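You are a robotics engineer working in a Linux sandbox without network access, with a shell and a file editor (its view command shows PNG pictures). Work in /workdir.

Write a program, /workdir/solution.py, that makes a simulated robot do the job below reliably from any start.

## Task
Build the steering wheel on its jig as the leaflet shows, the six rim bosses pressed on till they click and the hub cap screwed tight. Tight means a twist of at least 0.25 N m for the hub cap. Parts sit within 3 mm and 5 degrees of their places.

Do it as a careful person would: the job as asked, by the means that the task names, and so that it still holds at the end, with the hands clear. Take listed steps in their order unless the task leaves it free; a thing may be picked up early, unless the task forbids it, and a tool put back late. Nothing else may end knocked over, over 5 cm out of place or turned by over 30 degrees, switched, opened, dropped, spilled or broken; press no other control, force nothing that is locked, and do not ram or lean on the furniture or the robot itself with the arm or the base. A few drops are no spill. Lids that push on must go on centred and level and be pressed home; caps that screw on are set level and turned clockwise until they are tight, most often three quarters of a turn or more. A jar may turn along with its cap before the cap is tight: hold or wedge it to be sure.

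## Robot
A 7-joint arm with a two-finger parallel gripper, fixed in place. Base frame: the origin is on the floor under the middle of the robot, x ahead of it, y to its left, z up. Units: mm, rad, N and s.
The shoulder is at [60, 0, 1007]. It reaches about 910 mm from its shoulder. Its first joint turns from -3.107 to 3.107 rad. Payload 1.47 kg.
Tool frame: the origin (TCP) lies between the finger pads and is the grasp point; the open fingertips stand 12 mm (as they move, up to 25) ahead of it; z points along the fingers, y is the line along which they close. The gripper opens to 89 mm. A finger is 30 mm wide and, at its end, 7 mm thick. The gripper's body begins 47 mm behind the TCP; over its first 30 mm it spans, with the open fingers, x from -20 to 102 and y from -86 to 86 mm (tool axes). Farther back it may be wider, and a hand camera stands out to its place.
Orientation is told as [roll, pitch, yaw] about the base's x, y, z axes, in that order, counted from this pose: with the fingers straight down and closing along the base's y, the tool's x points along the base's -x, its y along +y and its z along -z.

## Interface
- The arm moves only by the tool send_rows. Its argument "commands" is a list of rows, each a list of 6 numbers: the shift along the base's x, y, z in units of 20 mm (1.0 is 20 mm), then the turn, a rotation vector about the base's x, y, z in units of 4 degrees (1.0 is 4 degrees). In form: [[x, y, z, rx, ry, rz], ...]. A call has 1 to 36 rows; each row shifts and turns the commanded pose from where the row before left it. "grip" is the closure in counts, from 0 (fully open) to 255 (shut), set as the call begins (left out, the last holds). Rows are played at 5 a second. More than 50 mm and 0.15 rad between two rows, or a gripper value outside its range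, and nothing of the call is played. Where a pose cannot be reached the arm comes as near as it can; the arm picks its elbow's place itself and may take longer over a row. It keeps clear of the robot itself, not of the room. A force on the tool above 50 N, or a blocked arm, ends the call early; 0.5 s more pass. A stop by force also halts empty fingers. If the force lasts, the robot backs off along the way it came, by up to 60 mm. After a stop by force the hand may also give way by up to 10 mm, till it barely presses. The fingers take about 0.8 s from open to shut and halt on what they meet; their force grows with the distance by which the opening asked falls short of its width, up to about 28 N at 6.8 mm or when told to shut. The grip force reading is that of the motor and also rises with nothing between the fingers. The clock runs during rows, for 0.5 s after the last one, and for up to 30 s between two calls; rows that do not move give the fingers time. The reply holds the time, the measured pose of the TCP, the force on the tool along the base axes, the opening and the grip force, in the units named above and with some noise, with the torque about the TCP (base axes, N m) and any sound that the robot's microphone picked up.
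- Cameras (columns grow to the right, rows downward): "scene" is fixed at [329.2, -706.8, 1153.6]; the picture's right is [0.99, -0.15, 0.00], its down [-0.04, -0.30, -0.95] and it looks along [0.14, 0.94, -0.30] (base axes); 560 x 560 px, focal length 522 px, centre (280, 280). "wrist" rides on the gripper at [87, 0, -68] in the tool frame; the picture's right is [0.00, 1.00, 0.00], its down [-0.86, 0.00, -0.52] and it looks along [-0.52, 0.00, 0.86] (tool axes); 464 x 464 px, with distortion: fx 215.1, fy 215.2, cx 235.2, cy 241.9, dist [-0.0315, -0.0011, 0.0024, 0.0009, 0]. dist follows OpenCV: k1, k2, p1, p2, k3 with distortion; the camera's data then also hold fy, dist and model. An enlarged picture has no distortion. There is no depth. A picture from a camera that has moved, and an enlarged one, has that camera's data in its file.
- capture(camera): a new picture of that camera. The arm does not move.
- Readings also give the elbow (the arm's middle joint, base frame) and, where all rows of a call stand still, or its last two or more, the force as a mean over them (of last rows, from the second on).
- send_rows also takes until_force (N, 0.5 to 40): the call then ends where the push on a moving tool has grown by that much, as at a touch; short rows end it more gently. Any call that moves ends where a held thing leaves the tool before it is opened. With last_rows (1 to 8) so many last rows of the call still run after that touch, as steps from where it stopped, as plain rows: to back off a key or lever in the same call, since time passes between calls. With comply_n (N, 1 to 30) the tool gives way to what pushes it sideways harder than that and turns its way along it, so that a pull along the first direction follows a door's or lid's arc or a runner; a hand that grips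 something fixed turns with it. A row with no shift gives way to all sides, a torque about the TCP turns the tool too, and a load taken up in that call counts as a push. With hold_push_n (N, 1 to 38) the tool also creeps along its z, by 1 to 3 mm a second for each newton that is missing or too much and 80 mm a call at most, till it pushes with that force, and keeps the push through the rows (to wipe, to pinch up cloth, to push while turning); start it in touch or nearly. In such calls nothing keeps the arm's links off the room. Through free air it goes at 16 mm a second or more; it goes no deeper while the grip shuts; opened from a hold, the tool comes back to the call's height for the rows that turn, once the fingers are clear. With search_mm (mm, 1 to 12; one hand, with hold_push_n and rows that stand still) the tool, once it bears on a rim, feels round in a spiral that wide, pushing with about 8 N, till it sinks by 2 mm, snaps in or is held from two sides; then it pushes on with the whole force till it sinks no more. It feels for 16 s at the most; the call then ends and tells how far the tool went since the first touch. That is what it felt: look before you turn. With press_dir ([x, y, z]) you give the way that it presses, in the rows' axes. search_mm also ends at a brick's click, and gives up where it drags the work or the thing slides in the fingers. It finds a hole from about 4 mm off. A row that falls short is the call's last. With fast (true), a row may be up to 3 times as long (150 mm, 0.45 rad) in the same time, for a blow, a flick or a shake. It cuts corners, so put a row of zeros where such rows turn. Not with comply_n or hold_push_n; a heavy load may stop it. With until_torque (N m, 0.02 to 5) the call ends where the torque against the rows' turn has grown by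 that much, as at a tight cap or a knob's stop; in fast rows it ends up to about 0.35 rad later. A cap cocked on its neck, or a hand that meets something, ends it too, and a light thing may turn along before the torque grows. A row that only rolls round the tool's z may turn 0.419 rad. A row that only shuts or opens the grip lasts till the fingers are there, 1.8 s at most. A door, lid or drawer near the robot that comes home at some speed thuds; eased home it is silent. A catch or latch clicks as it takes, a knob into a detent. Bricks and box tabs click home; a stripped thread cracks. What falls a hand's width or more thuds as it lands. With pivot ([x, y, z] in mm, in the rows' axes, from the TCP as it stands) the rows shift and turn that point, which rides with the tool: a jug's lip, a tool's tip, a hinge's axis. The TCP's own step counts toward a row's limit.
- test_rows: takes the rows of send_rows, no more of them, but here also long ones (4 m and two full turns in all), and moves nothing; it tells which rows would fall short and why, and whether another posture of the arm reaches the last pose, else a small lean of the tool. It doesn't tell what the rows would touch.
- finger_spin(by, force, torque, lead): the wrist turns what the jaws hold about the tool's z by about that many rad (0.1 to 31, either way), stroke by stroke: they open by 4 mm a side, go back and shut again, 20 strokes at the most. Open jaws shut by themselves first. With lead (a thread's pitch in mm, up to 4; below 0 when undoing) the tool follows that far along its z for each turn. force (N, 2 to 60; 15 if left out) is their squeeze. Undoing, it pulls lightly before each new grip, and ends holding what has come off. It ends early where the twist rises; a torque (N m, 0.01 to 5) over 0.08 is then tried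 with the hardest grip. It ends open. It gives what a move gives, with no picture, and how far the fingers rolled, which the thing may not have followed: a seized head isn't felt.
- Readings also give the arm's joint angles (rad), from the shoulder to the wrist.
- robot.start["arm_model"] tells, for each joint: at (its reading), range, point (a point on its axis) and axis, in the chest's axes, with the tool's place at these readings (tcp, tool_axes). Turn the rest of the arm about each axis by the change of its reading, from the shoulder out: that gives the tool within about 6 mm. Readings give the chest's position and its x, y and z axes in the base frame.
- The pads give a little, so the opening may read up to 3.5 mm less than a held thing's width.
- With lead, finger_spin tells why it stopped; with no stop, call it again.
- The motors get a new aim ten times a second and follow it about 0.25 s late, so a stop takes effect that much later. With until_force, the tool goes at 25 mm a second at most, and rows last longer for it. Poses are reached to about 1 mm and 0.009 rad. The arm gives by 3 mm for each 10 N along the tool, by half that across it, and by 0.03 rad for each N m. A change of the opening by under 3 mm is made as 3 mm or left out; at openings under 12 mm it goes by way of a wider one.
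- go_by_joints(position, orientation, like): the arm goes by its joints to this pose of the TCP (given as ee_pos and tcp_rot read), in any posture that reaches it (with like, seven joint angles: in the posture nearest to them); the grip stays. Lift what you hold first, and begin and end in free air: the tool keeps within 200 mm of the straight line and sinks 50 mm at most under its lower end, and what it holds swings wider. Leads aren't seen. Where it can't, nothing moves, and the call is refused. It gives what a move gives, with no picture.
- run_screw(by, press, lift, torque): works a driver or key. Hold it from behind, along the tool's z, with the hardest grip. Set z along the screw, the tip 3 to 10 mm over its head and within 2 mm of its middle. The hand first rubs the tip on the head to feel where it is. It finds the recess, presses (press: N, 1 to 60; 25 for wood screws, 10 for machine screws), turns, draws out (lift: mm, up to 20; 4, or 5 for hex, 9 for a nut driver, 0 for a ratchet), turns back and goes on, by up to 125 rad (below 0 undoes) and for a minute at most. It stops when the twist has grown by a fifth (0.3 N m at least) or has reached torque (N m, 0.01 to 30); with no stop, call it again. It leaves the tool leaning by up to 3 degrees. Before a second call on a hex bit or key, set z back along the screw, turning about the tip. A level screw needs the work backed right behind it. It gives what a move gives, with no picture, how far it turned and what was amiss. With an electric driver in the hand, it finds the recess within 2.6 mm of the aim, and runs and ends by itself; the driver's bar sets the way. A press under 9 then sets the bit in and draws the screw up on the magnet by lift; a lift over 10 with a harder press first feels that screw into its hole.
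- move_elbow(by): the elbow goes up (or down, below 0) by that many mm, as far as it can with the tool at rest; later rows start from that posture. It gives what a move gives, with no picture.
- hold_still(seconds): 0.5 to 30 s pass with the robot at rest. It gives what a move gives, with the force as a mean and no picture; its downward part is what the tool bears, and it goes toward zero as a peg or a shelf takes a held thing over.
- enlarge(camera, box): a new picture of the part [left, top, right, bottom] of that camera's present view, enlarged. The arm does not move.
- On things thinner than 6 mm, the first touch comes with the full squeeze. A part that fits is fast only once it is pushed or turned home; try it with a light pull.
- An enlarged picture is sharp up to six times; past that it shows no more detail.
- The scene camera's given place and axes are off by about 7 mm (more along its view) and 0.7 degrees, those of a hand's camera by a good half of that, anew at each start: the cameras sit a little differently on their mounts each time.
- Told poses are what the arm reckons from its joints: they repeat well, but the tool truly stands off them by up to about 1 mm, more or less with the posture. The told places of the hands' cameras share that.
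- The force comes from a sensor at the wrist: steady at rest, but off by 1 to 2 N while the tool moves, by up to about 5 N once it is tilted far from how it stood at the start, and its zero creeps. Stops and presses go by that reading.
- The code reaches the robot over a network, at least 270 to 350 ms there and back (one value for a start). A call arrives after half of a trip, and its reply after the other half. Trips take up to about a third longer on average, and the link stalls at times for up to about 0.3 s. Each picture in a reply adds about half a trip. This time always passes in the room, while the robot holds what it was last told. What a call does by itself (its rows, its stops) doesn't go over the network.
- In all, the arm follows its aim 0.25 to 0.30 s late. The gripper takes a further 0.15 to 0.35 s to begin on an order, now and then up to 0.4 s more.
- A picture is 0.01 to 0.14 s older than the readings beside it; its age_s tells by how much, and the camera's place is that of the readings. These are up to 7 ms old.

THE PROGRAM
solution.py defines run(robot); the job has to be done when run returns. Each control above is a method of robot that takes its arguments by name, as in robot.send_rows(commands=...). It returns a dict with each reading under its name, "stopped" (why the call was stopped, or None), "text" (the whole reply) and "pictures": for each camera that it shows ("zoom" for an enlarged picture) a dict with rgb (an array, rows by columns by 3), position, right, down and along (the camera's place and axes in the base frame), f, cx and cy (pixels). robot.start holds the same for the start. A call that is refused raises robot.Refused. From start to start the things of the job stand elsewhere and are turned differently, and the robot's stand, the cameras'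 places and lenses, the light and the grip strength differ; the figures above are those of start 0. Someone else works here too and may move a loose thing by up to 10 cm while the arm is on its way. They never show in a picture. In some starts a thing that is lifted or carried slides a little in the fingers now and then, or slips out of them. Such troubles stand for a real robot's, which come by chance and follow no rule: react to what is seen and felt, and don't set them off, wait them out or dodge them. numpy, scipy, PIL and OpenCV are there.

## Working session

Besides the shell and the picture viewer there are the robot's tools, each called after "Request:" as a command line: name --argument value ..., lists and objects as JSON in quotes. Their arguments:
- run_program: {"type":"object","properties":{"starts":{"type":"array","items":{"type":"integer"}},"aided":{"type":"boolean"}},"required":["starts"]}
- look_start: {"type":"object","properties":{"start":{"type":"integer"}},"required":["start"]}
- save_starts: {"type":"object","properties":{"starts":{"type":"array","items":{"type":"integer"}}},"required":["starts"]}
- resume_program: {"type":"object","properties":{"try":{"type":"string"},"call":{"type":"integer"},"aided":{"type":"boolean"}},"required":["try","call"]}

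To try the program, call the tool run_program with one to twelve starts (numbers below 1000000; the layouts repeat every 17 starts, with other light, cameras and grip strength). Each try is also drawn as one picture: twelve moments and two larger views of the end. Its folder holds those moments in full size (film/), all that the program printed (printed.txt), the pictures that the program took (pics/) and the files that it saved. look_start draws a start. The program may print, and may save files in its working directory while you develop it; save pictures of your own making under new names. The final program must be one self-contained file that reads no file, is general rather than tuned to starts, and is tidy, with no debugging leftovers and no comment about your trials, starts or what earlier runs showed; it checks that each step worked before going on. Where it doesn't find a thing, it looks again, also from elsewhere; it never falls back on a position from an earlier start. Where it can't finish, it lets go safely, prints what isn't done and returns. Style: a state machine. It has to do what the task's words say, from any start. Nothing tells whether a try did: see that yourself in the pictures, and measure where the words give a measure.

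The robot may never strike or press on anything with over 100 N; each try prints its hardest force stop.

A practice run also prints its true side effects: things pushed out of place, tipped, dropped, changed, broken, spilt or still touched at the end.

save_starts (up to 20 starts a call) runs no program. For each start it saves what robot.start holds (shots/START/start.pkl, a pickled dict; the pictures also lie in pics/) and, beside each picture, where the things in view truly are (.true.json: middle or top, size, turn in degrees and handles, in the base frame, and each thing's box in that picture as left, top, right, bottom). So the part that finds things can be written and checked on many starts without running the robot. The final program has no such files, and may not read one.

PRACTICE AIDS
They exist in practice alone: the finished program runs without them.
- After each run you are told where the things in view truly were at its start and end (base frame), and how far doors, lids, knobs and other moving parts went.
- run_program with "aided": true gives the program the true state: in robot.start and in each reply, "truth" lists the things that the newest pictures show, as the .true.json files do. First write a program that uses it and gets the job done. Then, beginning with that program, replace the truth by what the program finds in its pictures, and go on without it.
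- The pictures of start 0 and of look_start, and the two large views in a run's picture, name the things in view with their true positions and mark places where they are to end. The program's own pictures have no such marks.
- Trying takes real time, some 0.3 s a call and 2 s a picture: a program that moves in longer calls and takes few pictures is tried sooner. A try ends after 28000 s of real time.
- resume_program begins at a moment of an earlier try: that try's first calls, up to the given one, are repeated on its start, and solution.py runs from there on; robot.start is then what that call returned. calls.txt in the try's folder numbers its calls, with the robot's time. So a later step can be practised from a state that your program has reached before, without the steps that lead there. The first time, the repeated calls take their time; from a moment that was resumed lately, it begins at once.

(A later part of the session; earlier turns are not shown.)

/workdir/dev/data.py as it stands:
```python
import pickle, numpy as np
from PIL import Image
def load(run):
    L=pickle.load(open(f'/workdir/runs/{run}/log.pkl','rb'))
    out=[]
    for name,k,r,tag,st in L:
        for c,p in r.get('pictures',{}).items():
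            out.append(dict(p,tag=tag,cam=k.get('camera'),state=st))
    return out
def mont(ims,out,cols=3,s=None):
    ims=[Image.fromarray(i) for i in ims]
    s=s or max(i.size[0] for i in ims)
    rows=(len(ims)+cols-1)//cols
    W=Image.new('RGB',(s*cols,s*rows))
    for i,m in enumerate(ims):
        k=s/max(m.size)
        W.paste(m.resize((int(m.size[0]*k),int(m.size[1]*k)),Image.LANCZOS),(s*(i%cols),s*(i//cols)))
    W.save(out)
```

View /tmp/a.png

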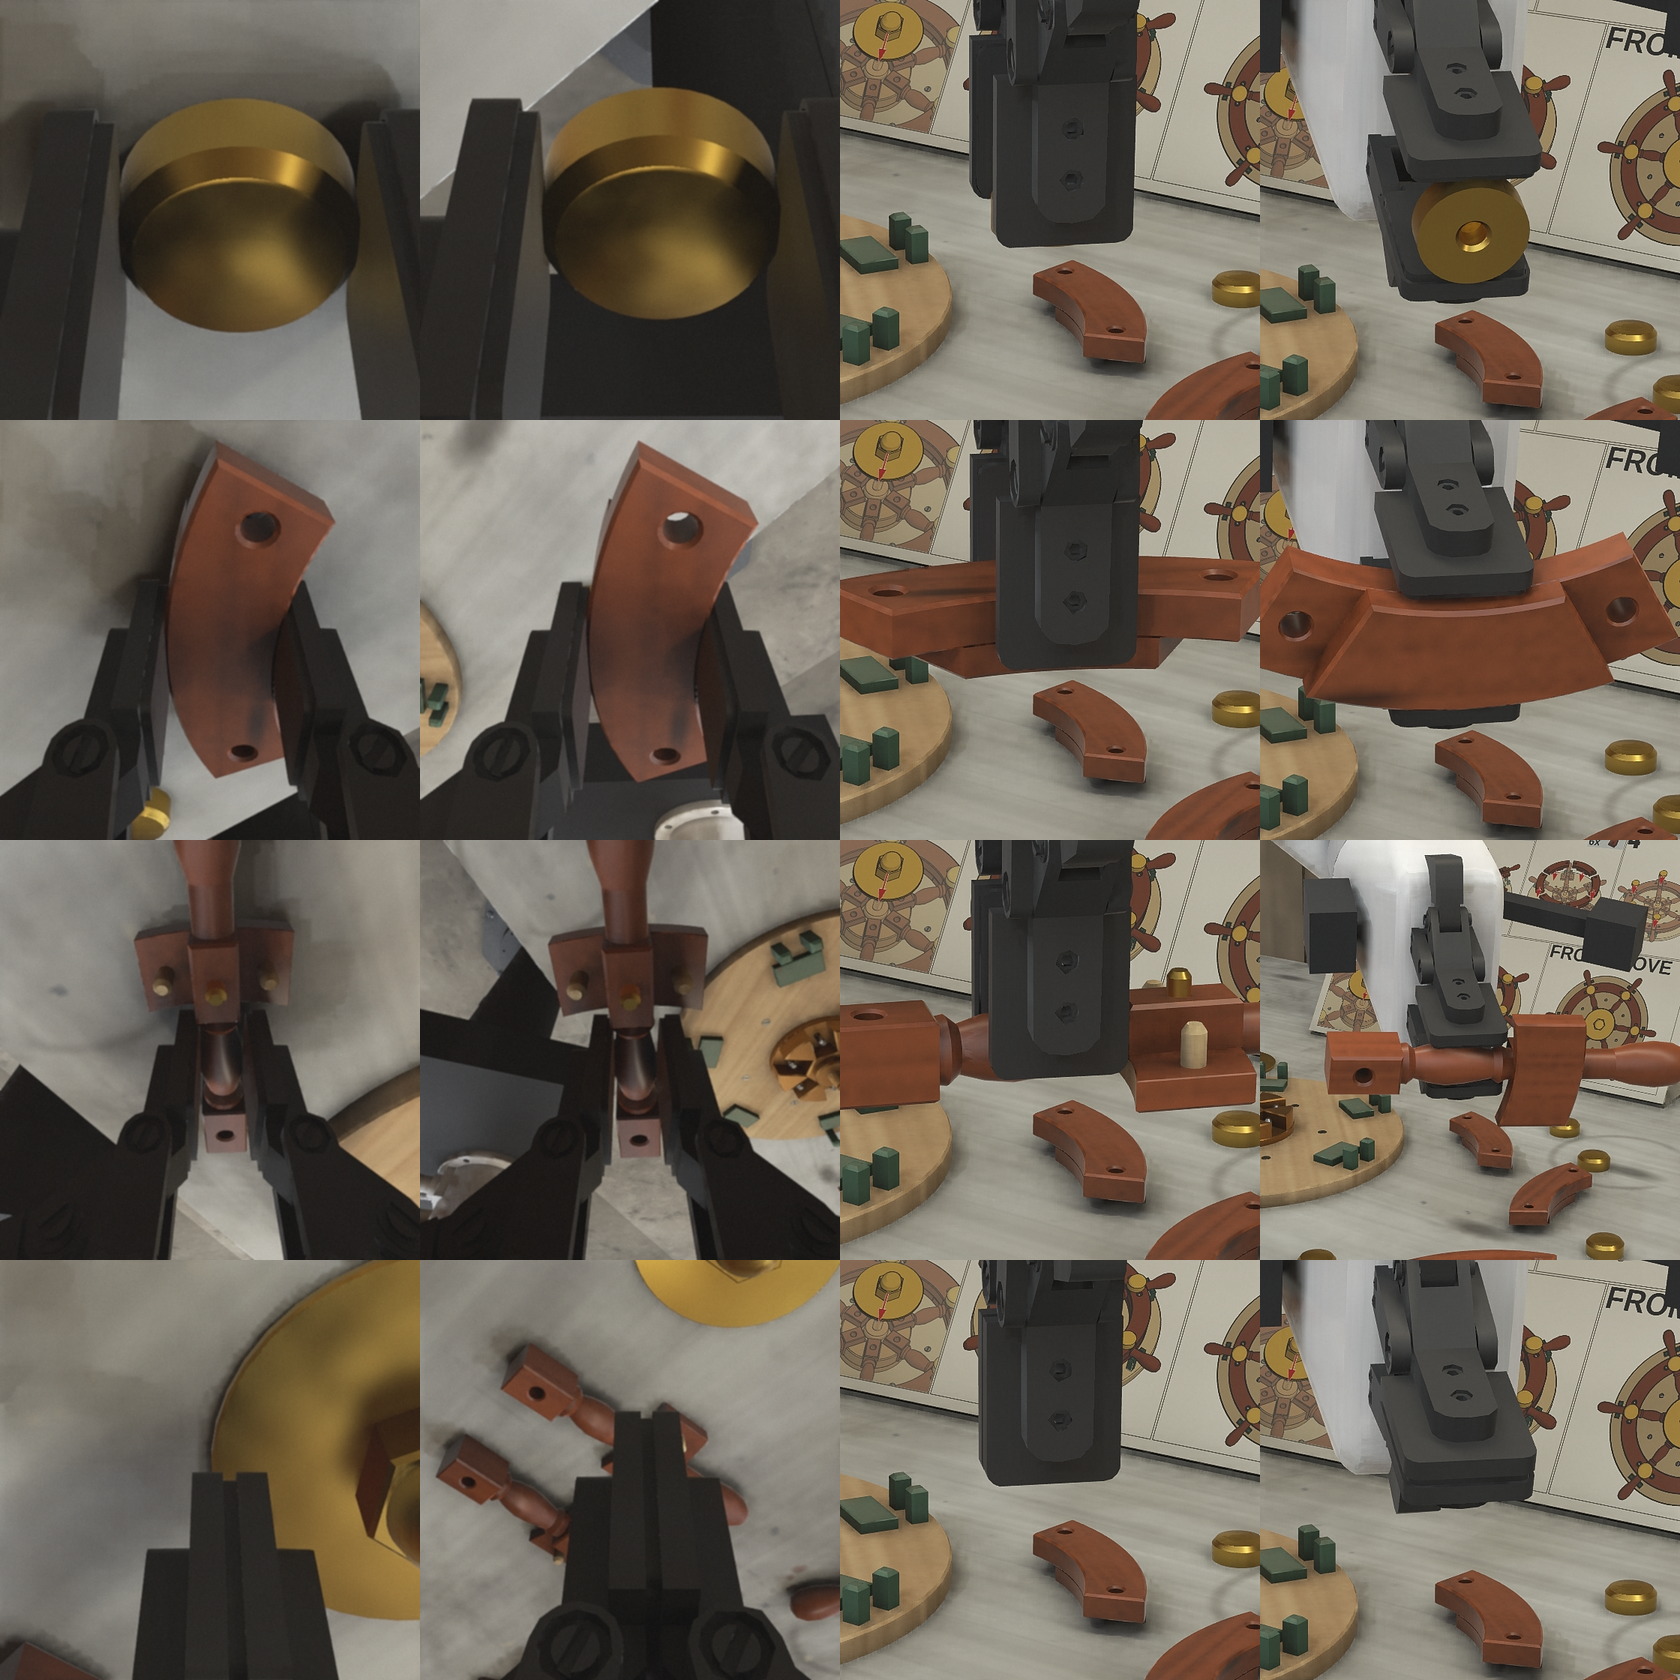

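```bash
cd /workdir/dev; cat > cal0.py <<'EOF'
from data import *
import cv2
from scipy.optimize import least_squares
from scipy.spatial.transform import Rotation as Rot
np.set_printoptions(suppress=True,precision=3,linewidth=200)
def cam(p,c):
    A=np.array([p['right'],p['down'],p['along']]); u,s,vt=np.linalg.svd(A); A=u@vt
    pos=p['position']+A.T@c[:3]
    return pos,Rot.from_rotvec(c[3:6]).as_matrix()@A
def proj(p,c,X):
    pos,A=cam(p,c); q=(X-pos)@A.T
    return q[:,:2]/q[:,2:]*p['f']*(1+(c[6] if len(c)>6 else 0))+[p['cx'],p['cy']]
def back(p,c,uv,z):
    pos,A=cam(p,c); d=np.c_[(np.array(uv)-[p['cx'],p['cy']])/p['f'],np.ones(len(uv))]@A
    return pos+d*((z-pos[2])/d[:,2])[:,None]
if __name__=='__main__':
    D=[p for p in load('005_start0') if p['tag']=='jig']
    obs=[]
    J=np.array([341,353.])
    for p in D:
        im=cv2.GaussianBlur(p['rgb'],(0,0),1).astype(float)
        m=(im[...,2]/im[...,0]>0.76).astype(np.uint8)
        n,lab,st,ce=cv2.connectedComponentsWithStats(m)
        for i in range(1,n):
            x,y,w,h,a=st[i]
            if a<25 or x==0 or y==0 or x+w>=464 or y+h>=464 or w>60 or h>60: continue
            X=back(p,np.zeros(6),[ce[i]],752)[0]
            r=np.hypot(*(X[:2]-J))
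            if 60<r<85 and a>0.65*w*h: obs.append((p,ce[i],X))
    ang=np.array([np.arctan2(*(X[:2]-J)[::-1]) for p,uv,X in obs])
    a0=np.angle(np.mean(np.exp(6j*ang)))/6
    ks=np.round((ang-a0)/(np.pi/3))
    def res(x):
        return np.concatenate([(proj(p,x[:7],np.array([[x[7]+x[10]*np.cos(x[11]+k*np.pi/3),x[8]+x[10]*np.sin(x[11]+k*np.pi/3),x[9]]]))[0]-uv-off)/p['f']*150 for (p,uv,X),k in zip(obs,ks)])
    for off in (0,0.5):
        s=least_squares(res,np.r_[np.zeros(7),J,752,70,a0],loss='soft_l1',f_scale=0.2,x_scale=[1,1,1,.01,.01,.01,.01,1,1,1,1,.01])
        print(len(obs),s.x,np.degrees(s.x[3:6]),np.median(abs(s.fun)),np.std(s.fun))
        print(np.sqrt(np.diag(np.linalg.inv(s.jac.T@s.jac)))*0.15)
EOF
python3 cal0.py
```

```text
67 [ -3.314  15.264 -14.311  -0.007  -0.003  -0.003  -0.003 346.621 346.139 778.391  72.023  -0.262] [-0.381 -0.166 -0.148] 0.07299292597445907 3.1620908594042794
[ 0.414  5.771  9.542  0.001  0.002  0.001  0.003  0.027  0.028 11.17   0.085  0.002]
67 [ -3.32   15.398 -14.422  -0.007  -0.002  -0.003  -0.006 346.624 346.13  779.193  72.014  -0.262] [-0.376 -0.093 -0.17 ] 0.0747143347187656 3.1613032530776586
[ 0.411  5.682  9.418  0.001  0.002  0.001  0.003  0.027  0.028 11.     0.086  0.002]
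```

```bash
cd /workdir/dev; cat > ortho.py <<'EOF'
from cal0 import *
def ortho(p,c,ctr,yaw,z,hw,hh,k=8,grid=5):
    xs=(np.arange(int(2*hw*k))+0.5)/k-hw; ys=hh-(np.arange(int(2*hh*k))+0.5)/k
    X,Y=np.meshgrid(xs,ys); cs,sn=np.cos(yaw),np.sin(yaw)
    P=np.c_[(ctr[0]+cs*X-sn*Y).ravel(),(ctr[1]+sn*X+cs*Y).ravel(),np.full(X.size,z)]
    uv=(proj(p,c,P)-0.5).astype(np.float32).reshape(*X.shape,2)
    im=cv2.remap(p['rgb'],uv[...,0],uv[...,1],cv2.INTER_CUBIC)
    im=np.clip(im*1.4,0,255).astype(np.uint8)
    for g in np.arange(-200,201,10):
        u=int((g+hw)*k); v=int((hh-g)*k)
        cv2.line(im,(u,0),(u,8),(0,0,255),1); cv2.putText(im,str(g),(u-10,20),0,0.4,(0,0,255))
        cv2.line(im,(0,v),(8,v),(0,0,255),1); cv2.putText(im,str(g),(10,v+4),0,0.4,(0,0,255))
    return im
# offset along the tool's z removed
zc=np.array([0,-0.5165,0.8563]); c=np.array([-3.32,15.398,-14.422,-0.0066,-0.0016,-0.003,-0.003])
t=c[:3]@zc; c[:3]-=t*zc
if __name__=='__main__':
    print(c,779.193+t)
    D=load('006_start0')
    S=[p for p in D if p['tag']=='spoke']
    for i,p in enumerate(S): print(i,p['position']-[128,434,740],p['f'])
    mont([p['rgb'] for p in S[:12]],'/tmp/a.png',4,400)
EOF
python3 ortho.py
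```

```text
[-3.32   4.912  2.963 -0.007 -0.002 -0.003 -0.003] 758.8903743999999
0 [ 45.1 -74.4 125.9] 404.7
1 [ 22.4 -35.5 146.2] 378.2
2 [ 86.7   1.6 124.7] 397.9
3 [ 43.7   0.  146.2] 379.7
4 [ 42.1  76.4 125.7] 403.0
5 [ 21.3  35.9 145.8] 376.4
6 [-25.6  83.3 126.3] 404.7
7 [-12.5  38.7 145.6] 376.4
8 [-78.3  34.7 126.4] 401.2
9 [-38.4  16.9 145.4] 376.4
10 [-81.7 -26.  125.8] 401.3
11 [-37.9 -13.  146.3] 378.2
12 [-53.2 -67.9 125.9] 403.0
13 [-25.  -32.3 145.4] 375.0
```

View /tmp/a.png

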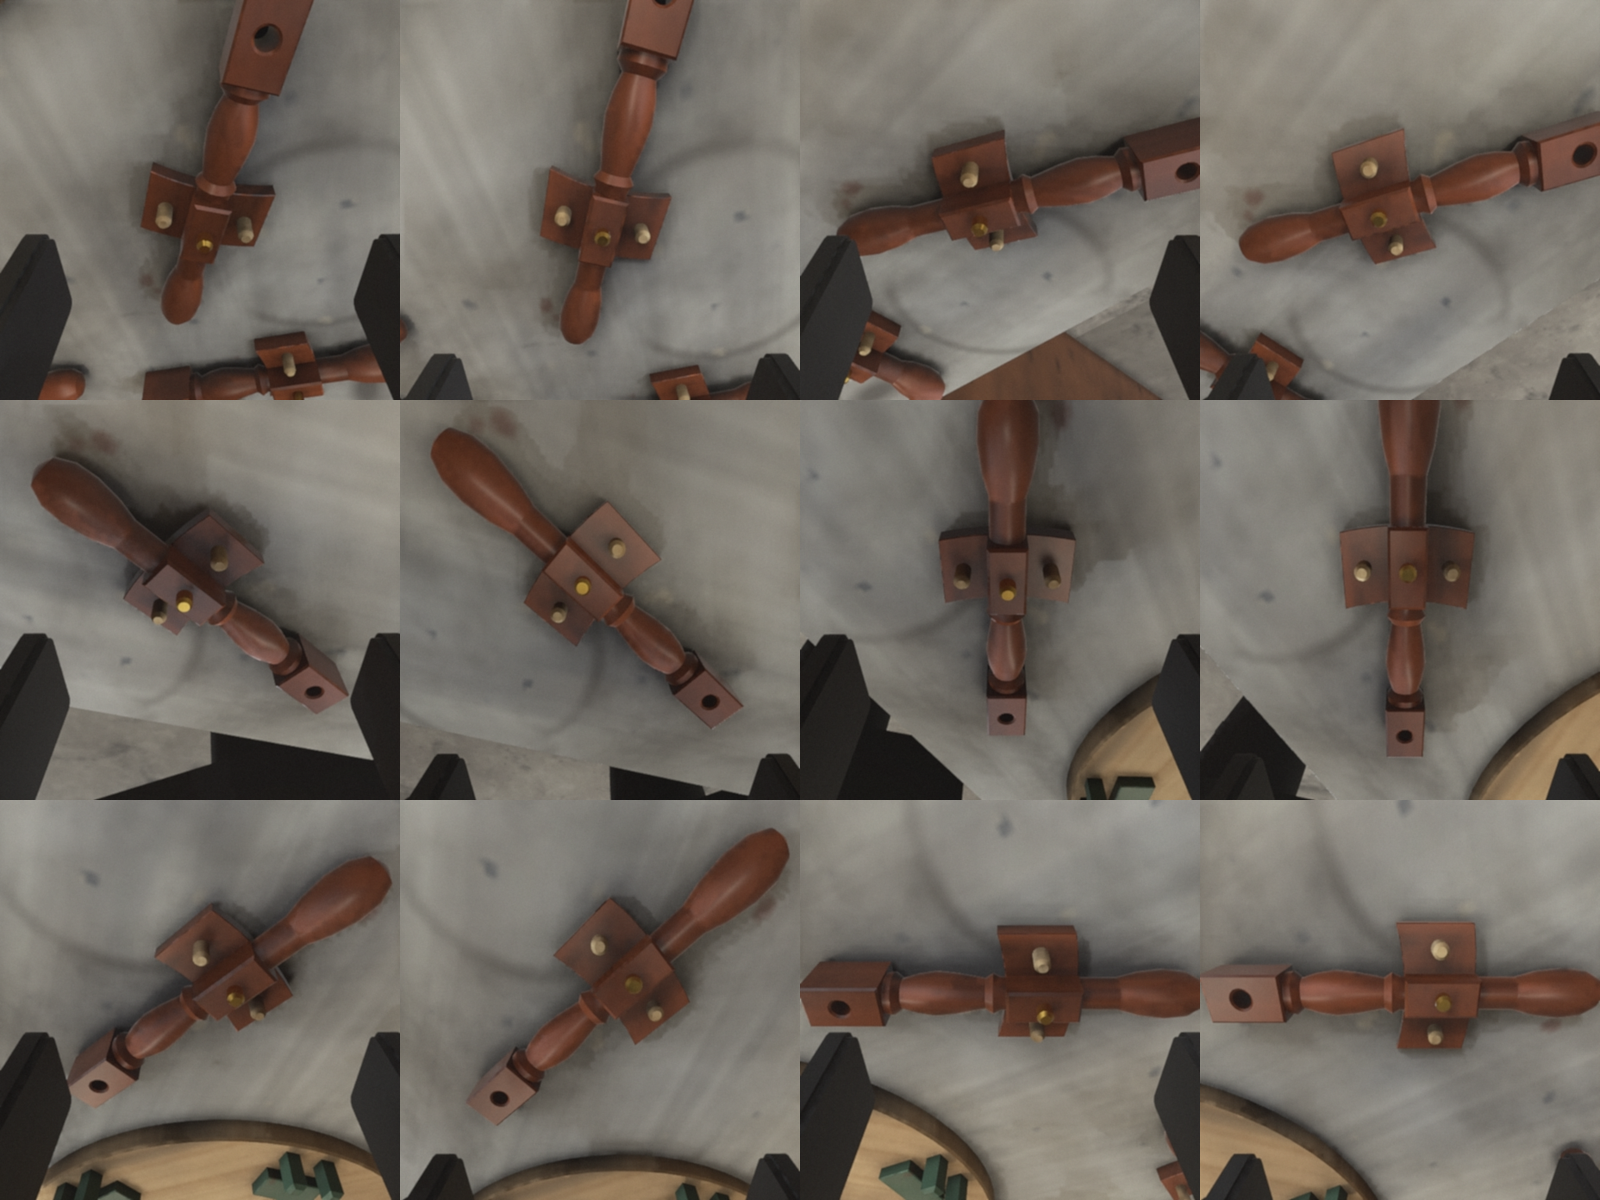

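```bash
cd /workdir/dev; cat > o2.py <<'EOF'
from ortho import *
D=load('006_start0')
S=[p for p in D if p['tag']=='seg']
# find the height at which the segment's top face agrees between views
for z in np.arange(758,772,1.):
    ims=np.array([ortho(p,c,[497,58],np.radians(87),z,12,50,k=3)[30:,30:].astype(float).sum(2) for p in S[1::2]])
    ims=ims/ims.mean((1,2),keepdims=True)
    print(z,np.median(abs(ims-np.median(ims,0)),0).mean(), ims.std(0).mean())
EOF
python3 o2.py
```

```text
758.0 0.059304118561986016 0.0973976206586485
759.0 0.05901558114793999 0.09675998519199927
760.0 0.058809454818875034 0.0961061107735228
761.0 0.058316540084445354 0.09558693479458656
762.0 0.0578348940416083 0.09503463492642077
763.0 0.05695245067111464 0.09454112892914925
764.0 0.05622083199004607 0.094190610018663
765.0 0.05566747904590573 0.09407173512897847
766.0 0.0555269417625007 0.0942963384493567
767.0 0.05593202276504906 0.09580538348533865
768.0 0.05747268317302544 0.09887467749021582
769.0 0.05954702334526316 0.10265917042047681
770.0 0.06198769885570815 0.10685496546907568
771.0 0.06465297948905631 0.11139542640187743
```

```bash
cd /workdir/dev; sed -i 's/^t=c\[:3\]@zc; c\[:3\]-=t\*zc/t=c[:3]@zc; c[:3]-=t*zc; c[:3]+=5.5*zc/' ortho.py; cat > o3.py <<'EOF'
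from ortho import *
D=load('006_start0')
S=[p for p in D if p['tag']=='spoke']
def avg(S,ctr,yaw,z,hw,hh,k=8):
    ims=np.array([ortho(p,c,ctr,yaw,z,hw,hh,k) for p in S]).astype(float)
    ims[ims.sum(3)==0]=np.nan
    return np.nan_to_num(np.nanmedian(ims,0)).astype(np.uint8)
a=[avg(S[1::2],[128,434],np.radians(108),z,85,30) for z in (748,760)]
G=[p for p in D if p['tag']=='seg']
b=avg(G[1::2],[497,58],np.radians(-3),760,85,25)
Image.fromarray(np.vstack(a+[b])).save('/tmp/a.png')
EOF
python3 o3.py 2>/dev/null
```

```text
(no output)
```

View /tmp/a.png

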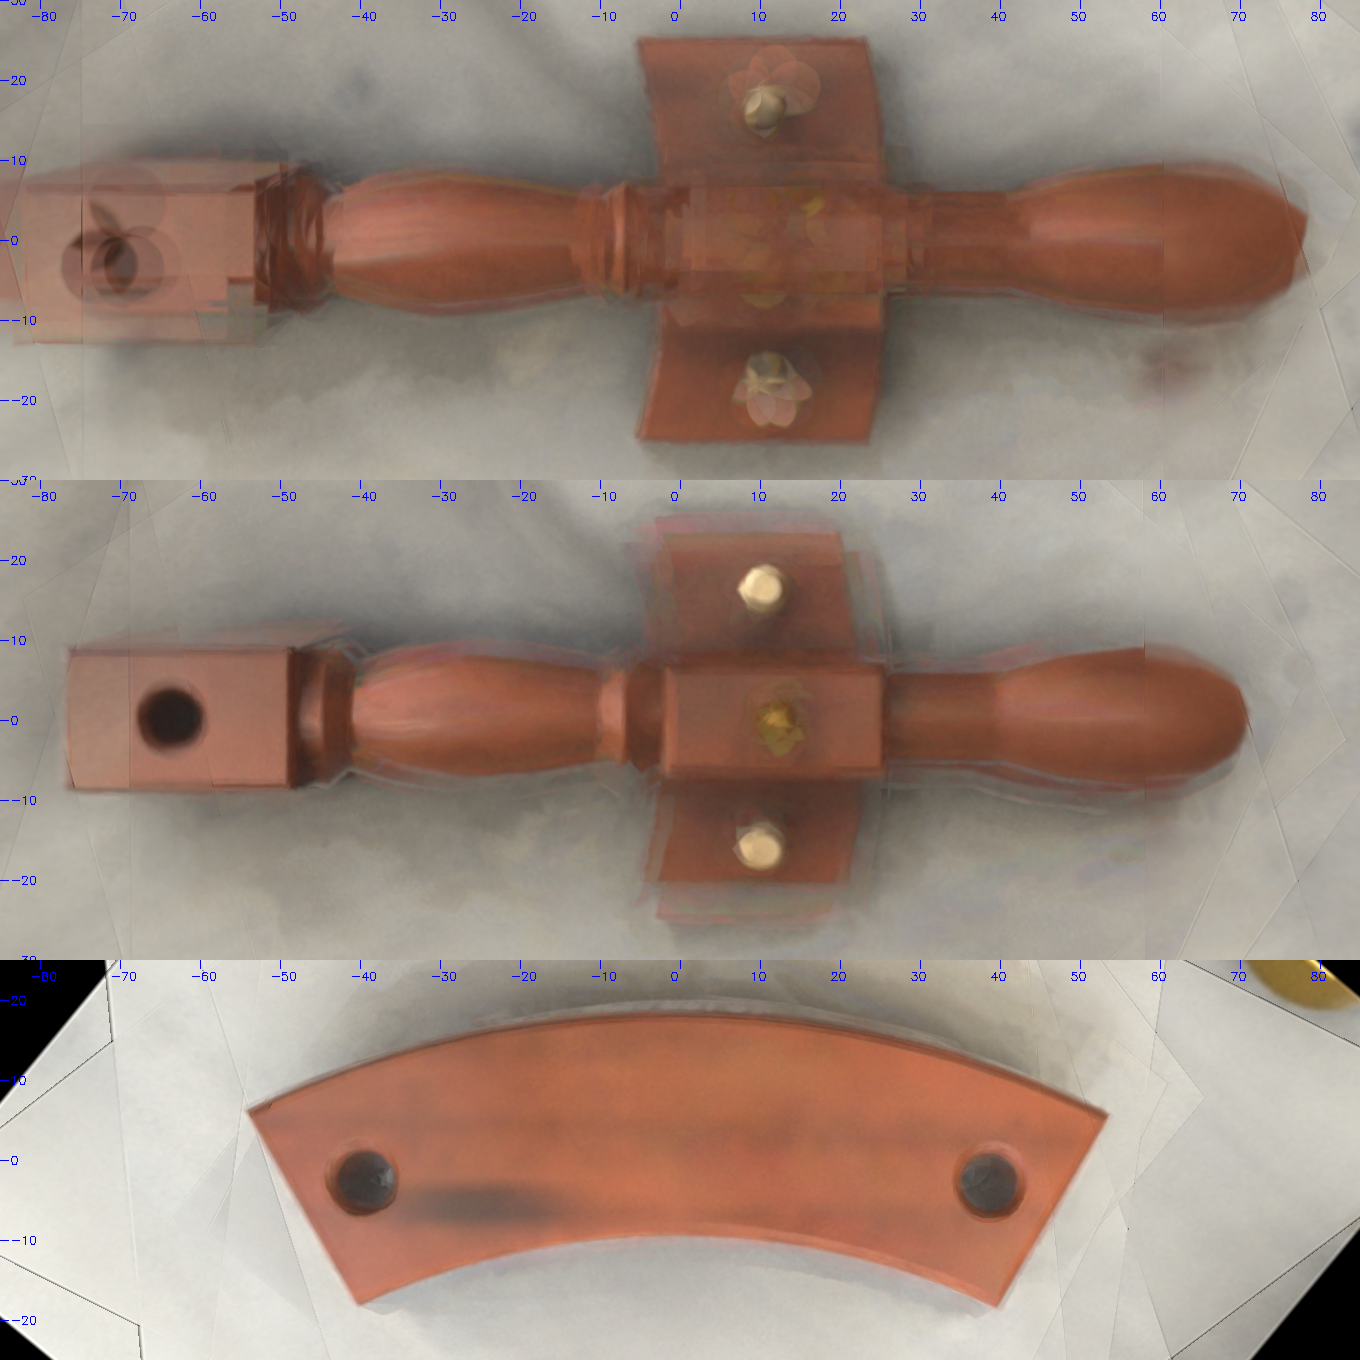

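```bash
cd /workdir/dev; cat > o4.py <<'EOF'
from ortho import *
D=[p for p in load('005_start0') if p['tag']=='jig']
J=[346.62,346.135]; yaw=-0.262+np.pi/6
def avg(S,r,z,hw,hh,k=6):
    ims=[]
    for p in S:
        for j in range(6):
            a=yaw+j*np.pi/3
            ims.append(ortho(p,c,[J[0]+r*np.cos(a),J[1]+r*np.sin(a)],a,z,hw,hh,k))
    ims=np.array(ims).astype(np.float32)
    ims[ims.sum(3)==0]=np.nan
    return np.nan_to_num(np.nanmedian(ims,0)).astype(np.uint8)
S=D[0:30:3][:6]+D[1:30:3][:6]
Image.fromarray(np.vstack([avg(S,70,z,90,22) for z in (753.5,760,768,774,780)])).save('/tmp/a.png')
EOF
python3 o4.py 2>/dev/null
```

```text
(no output)
```

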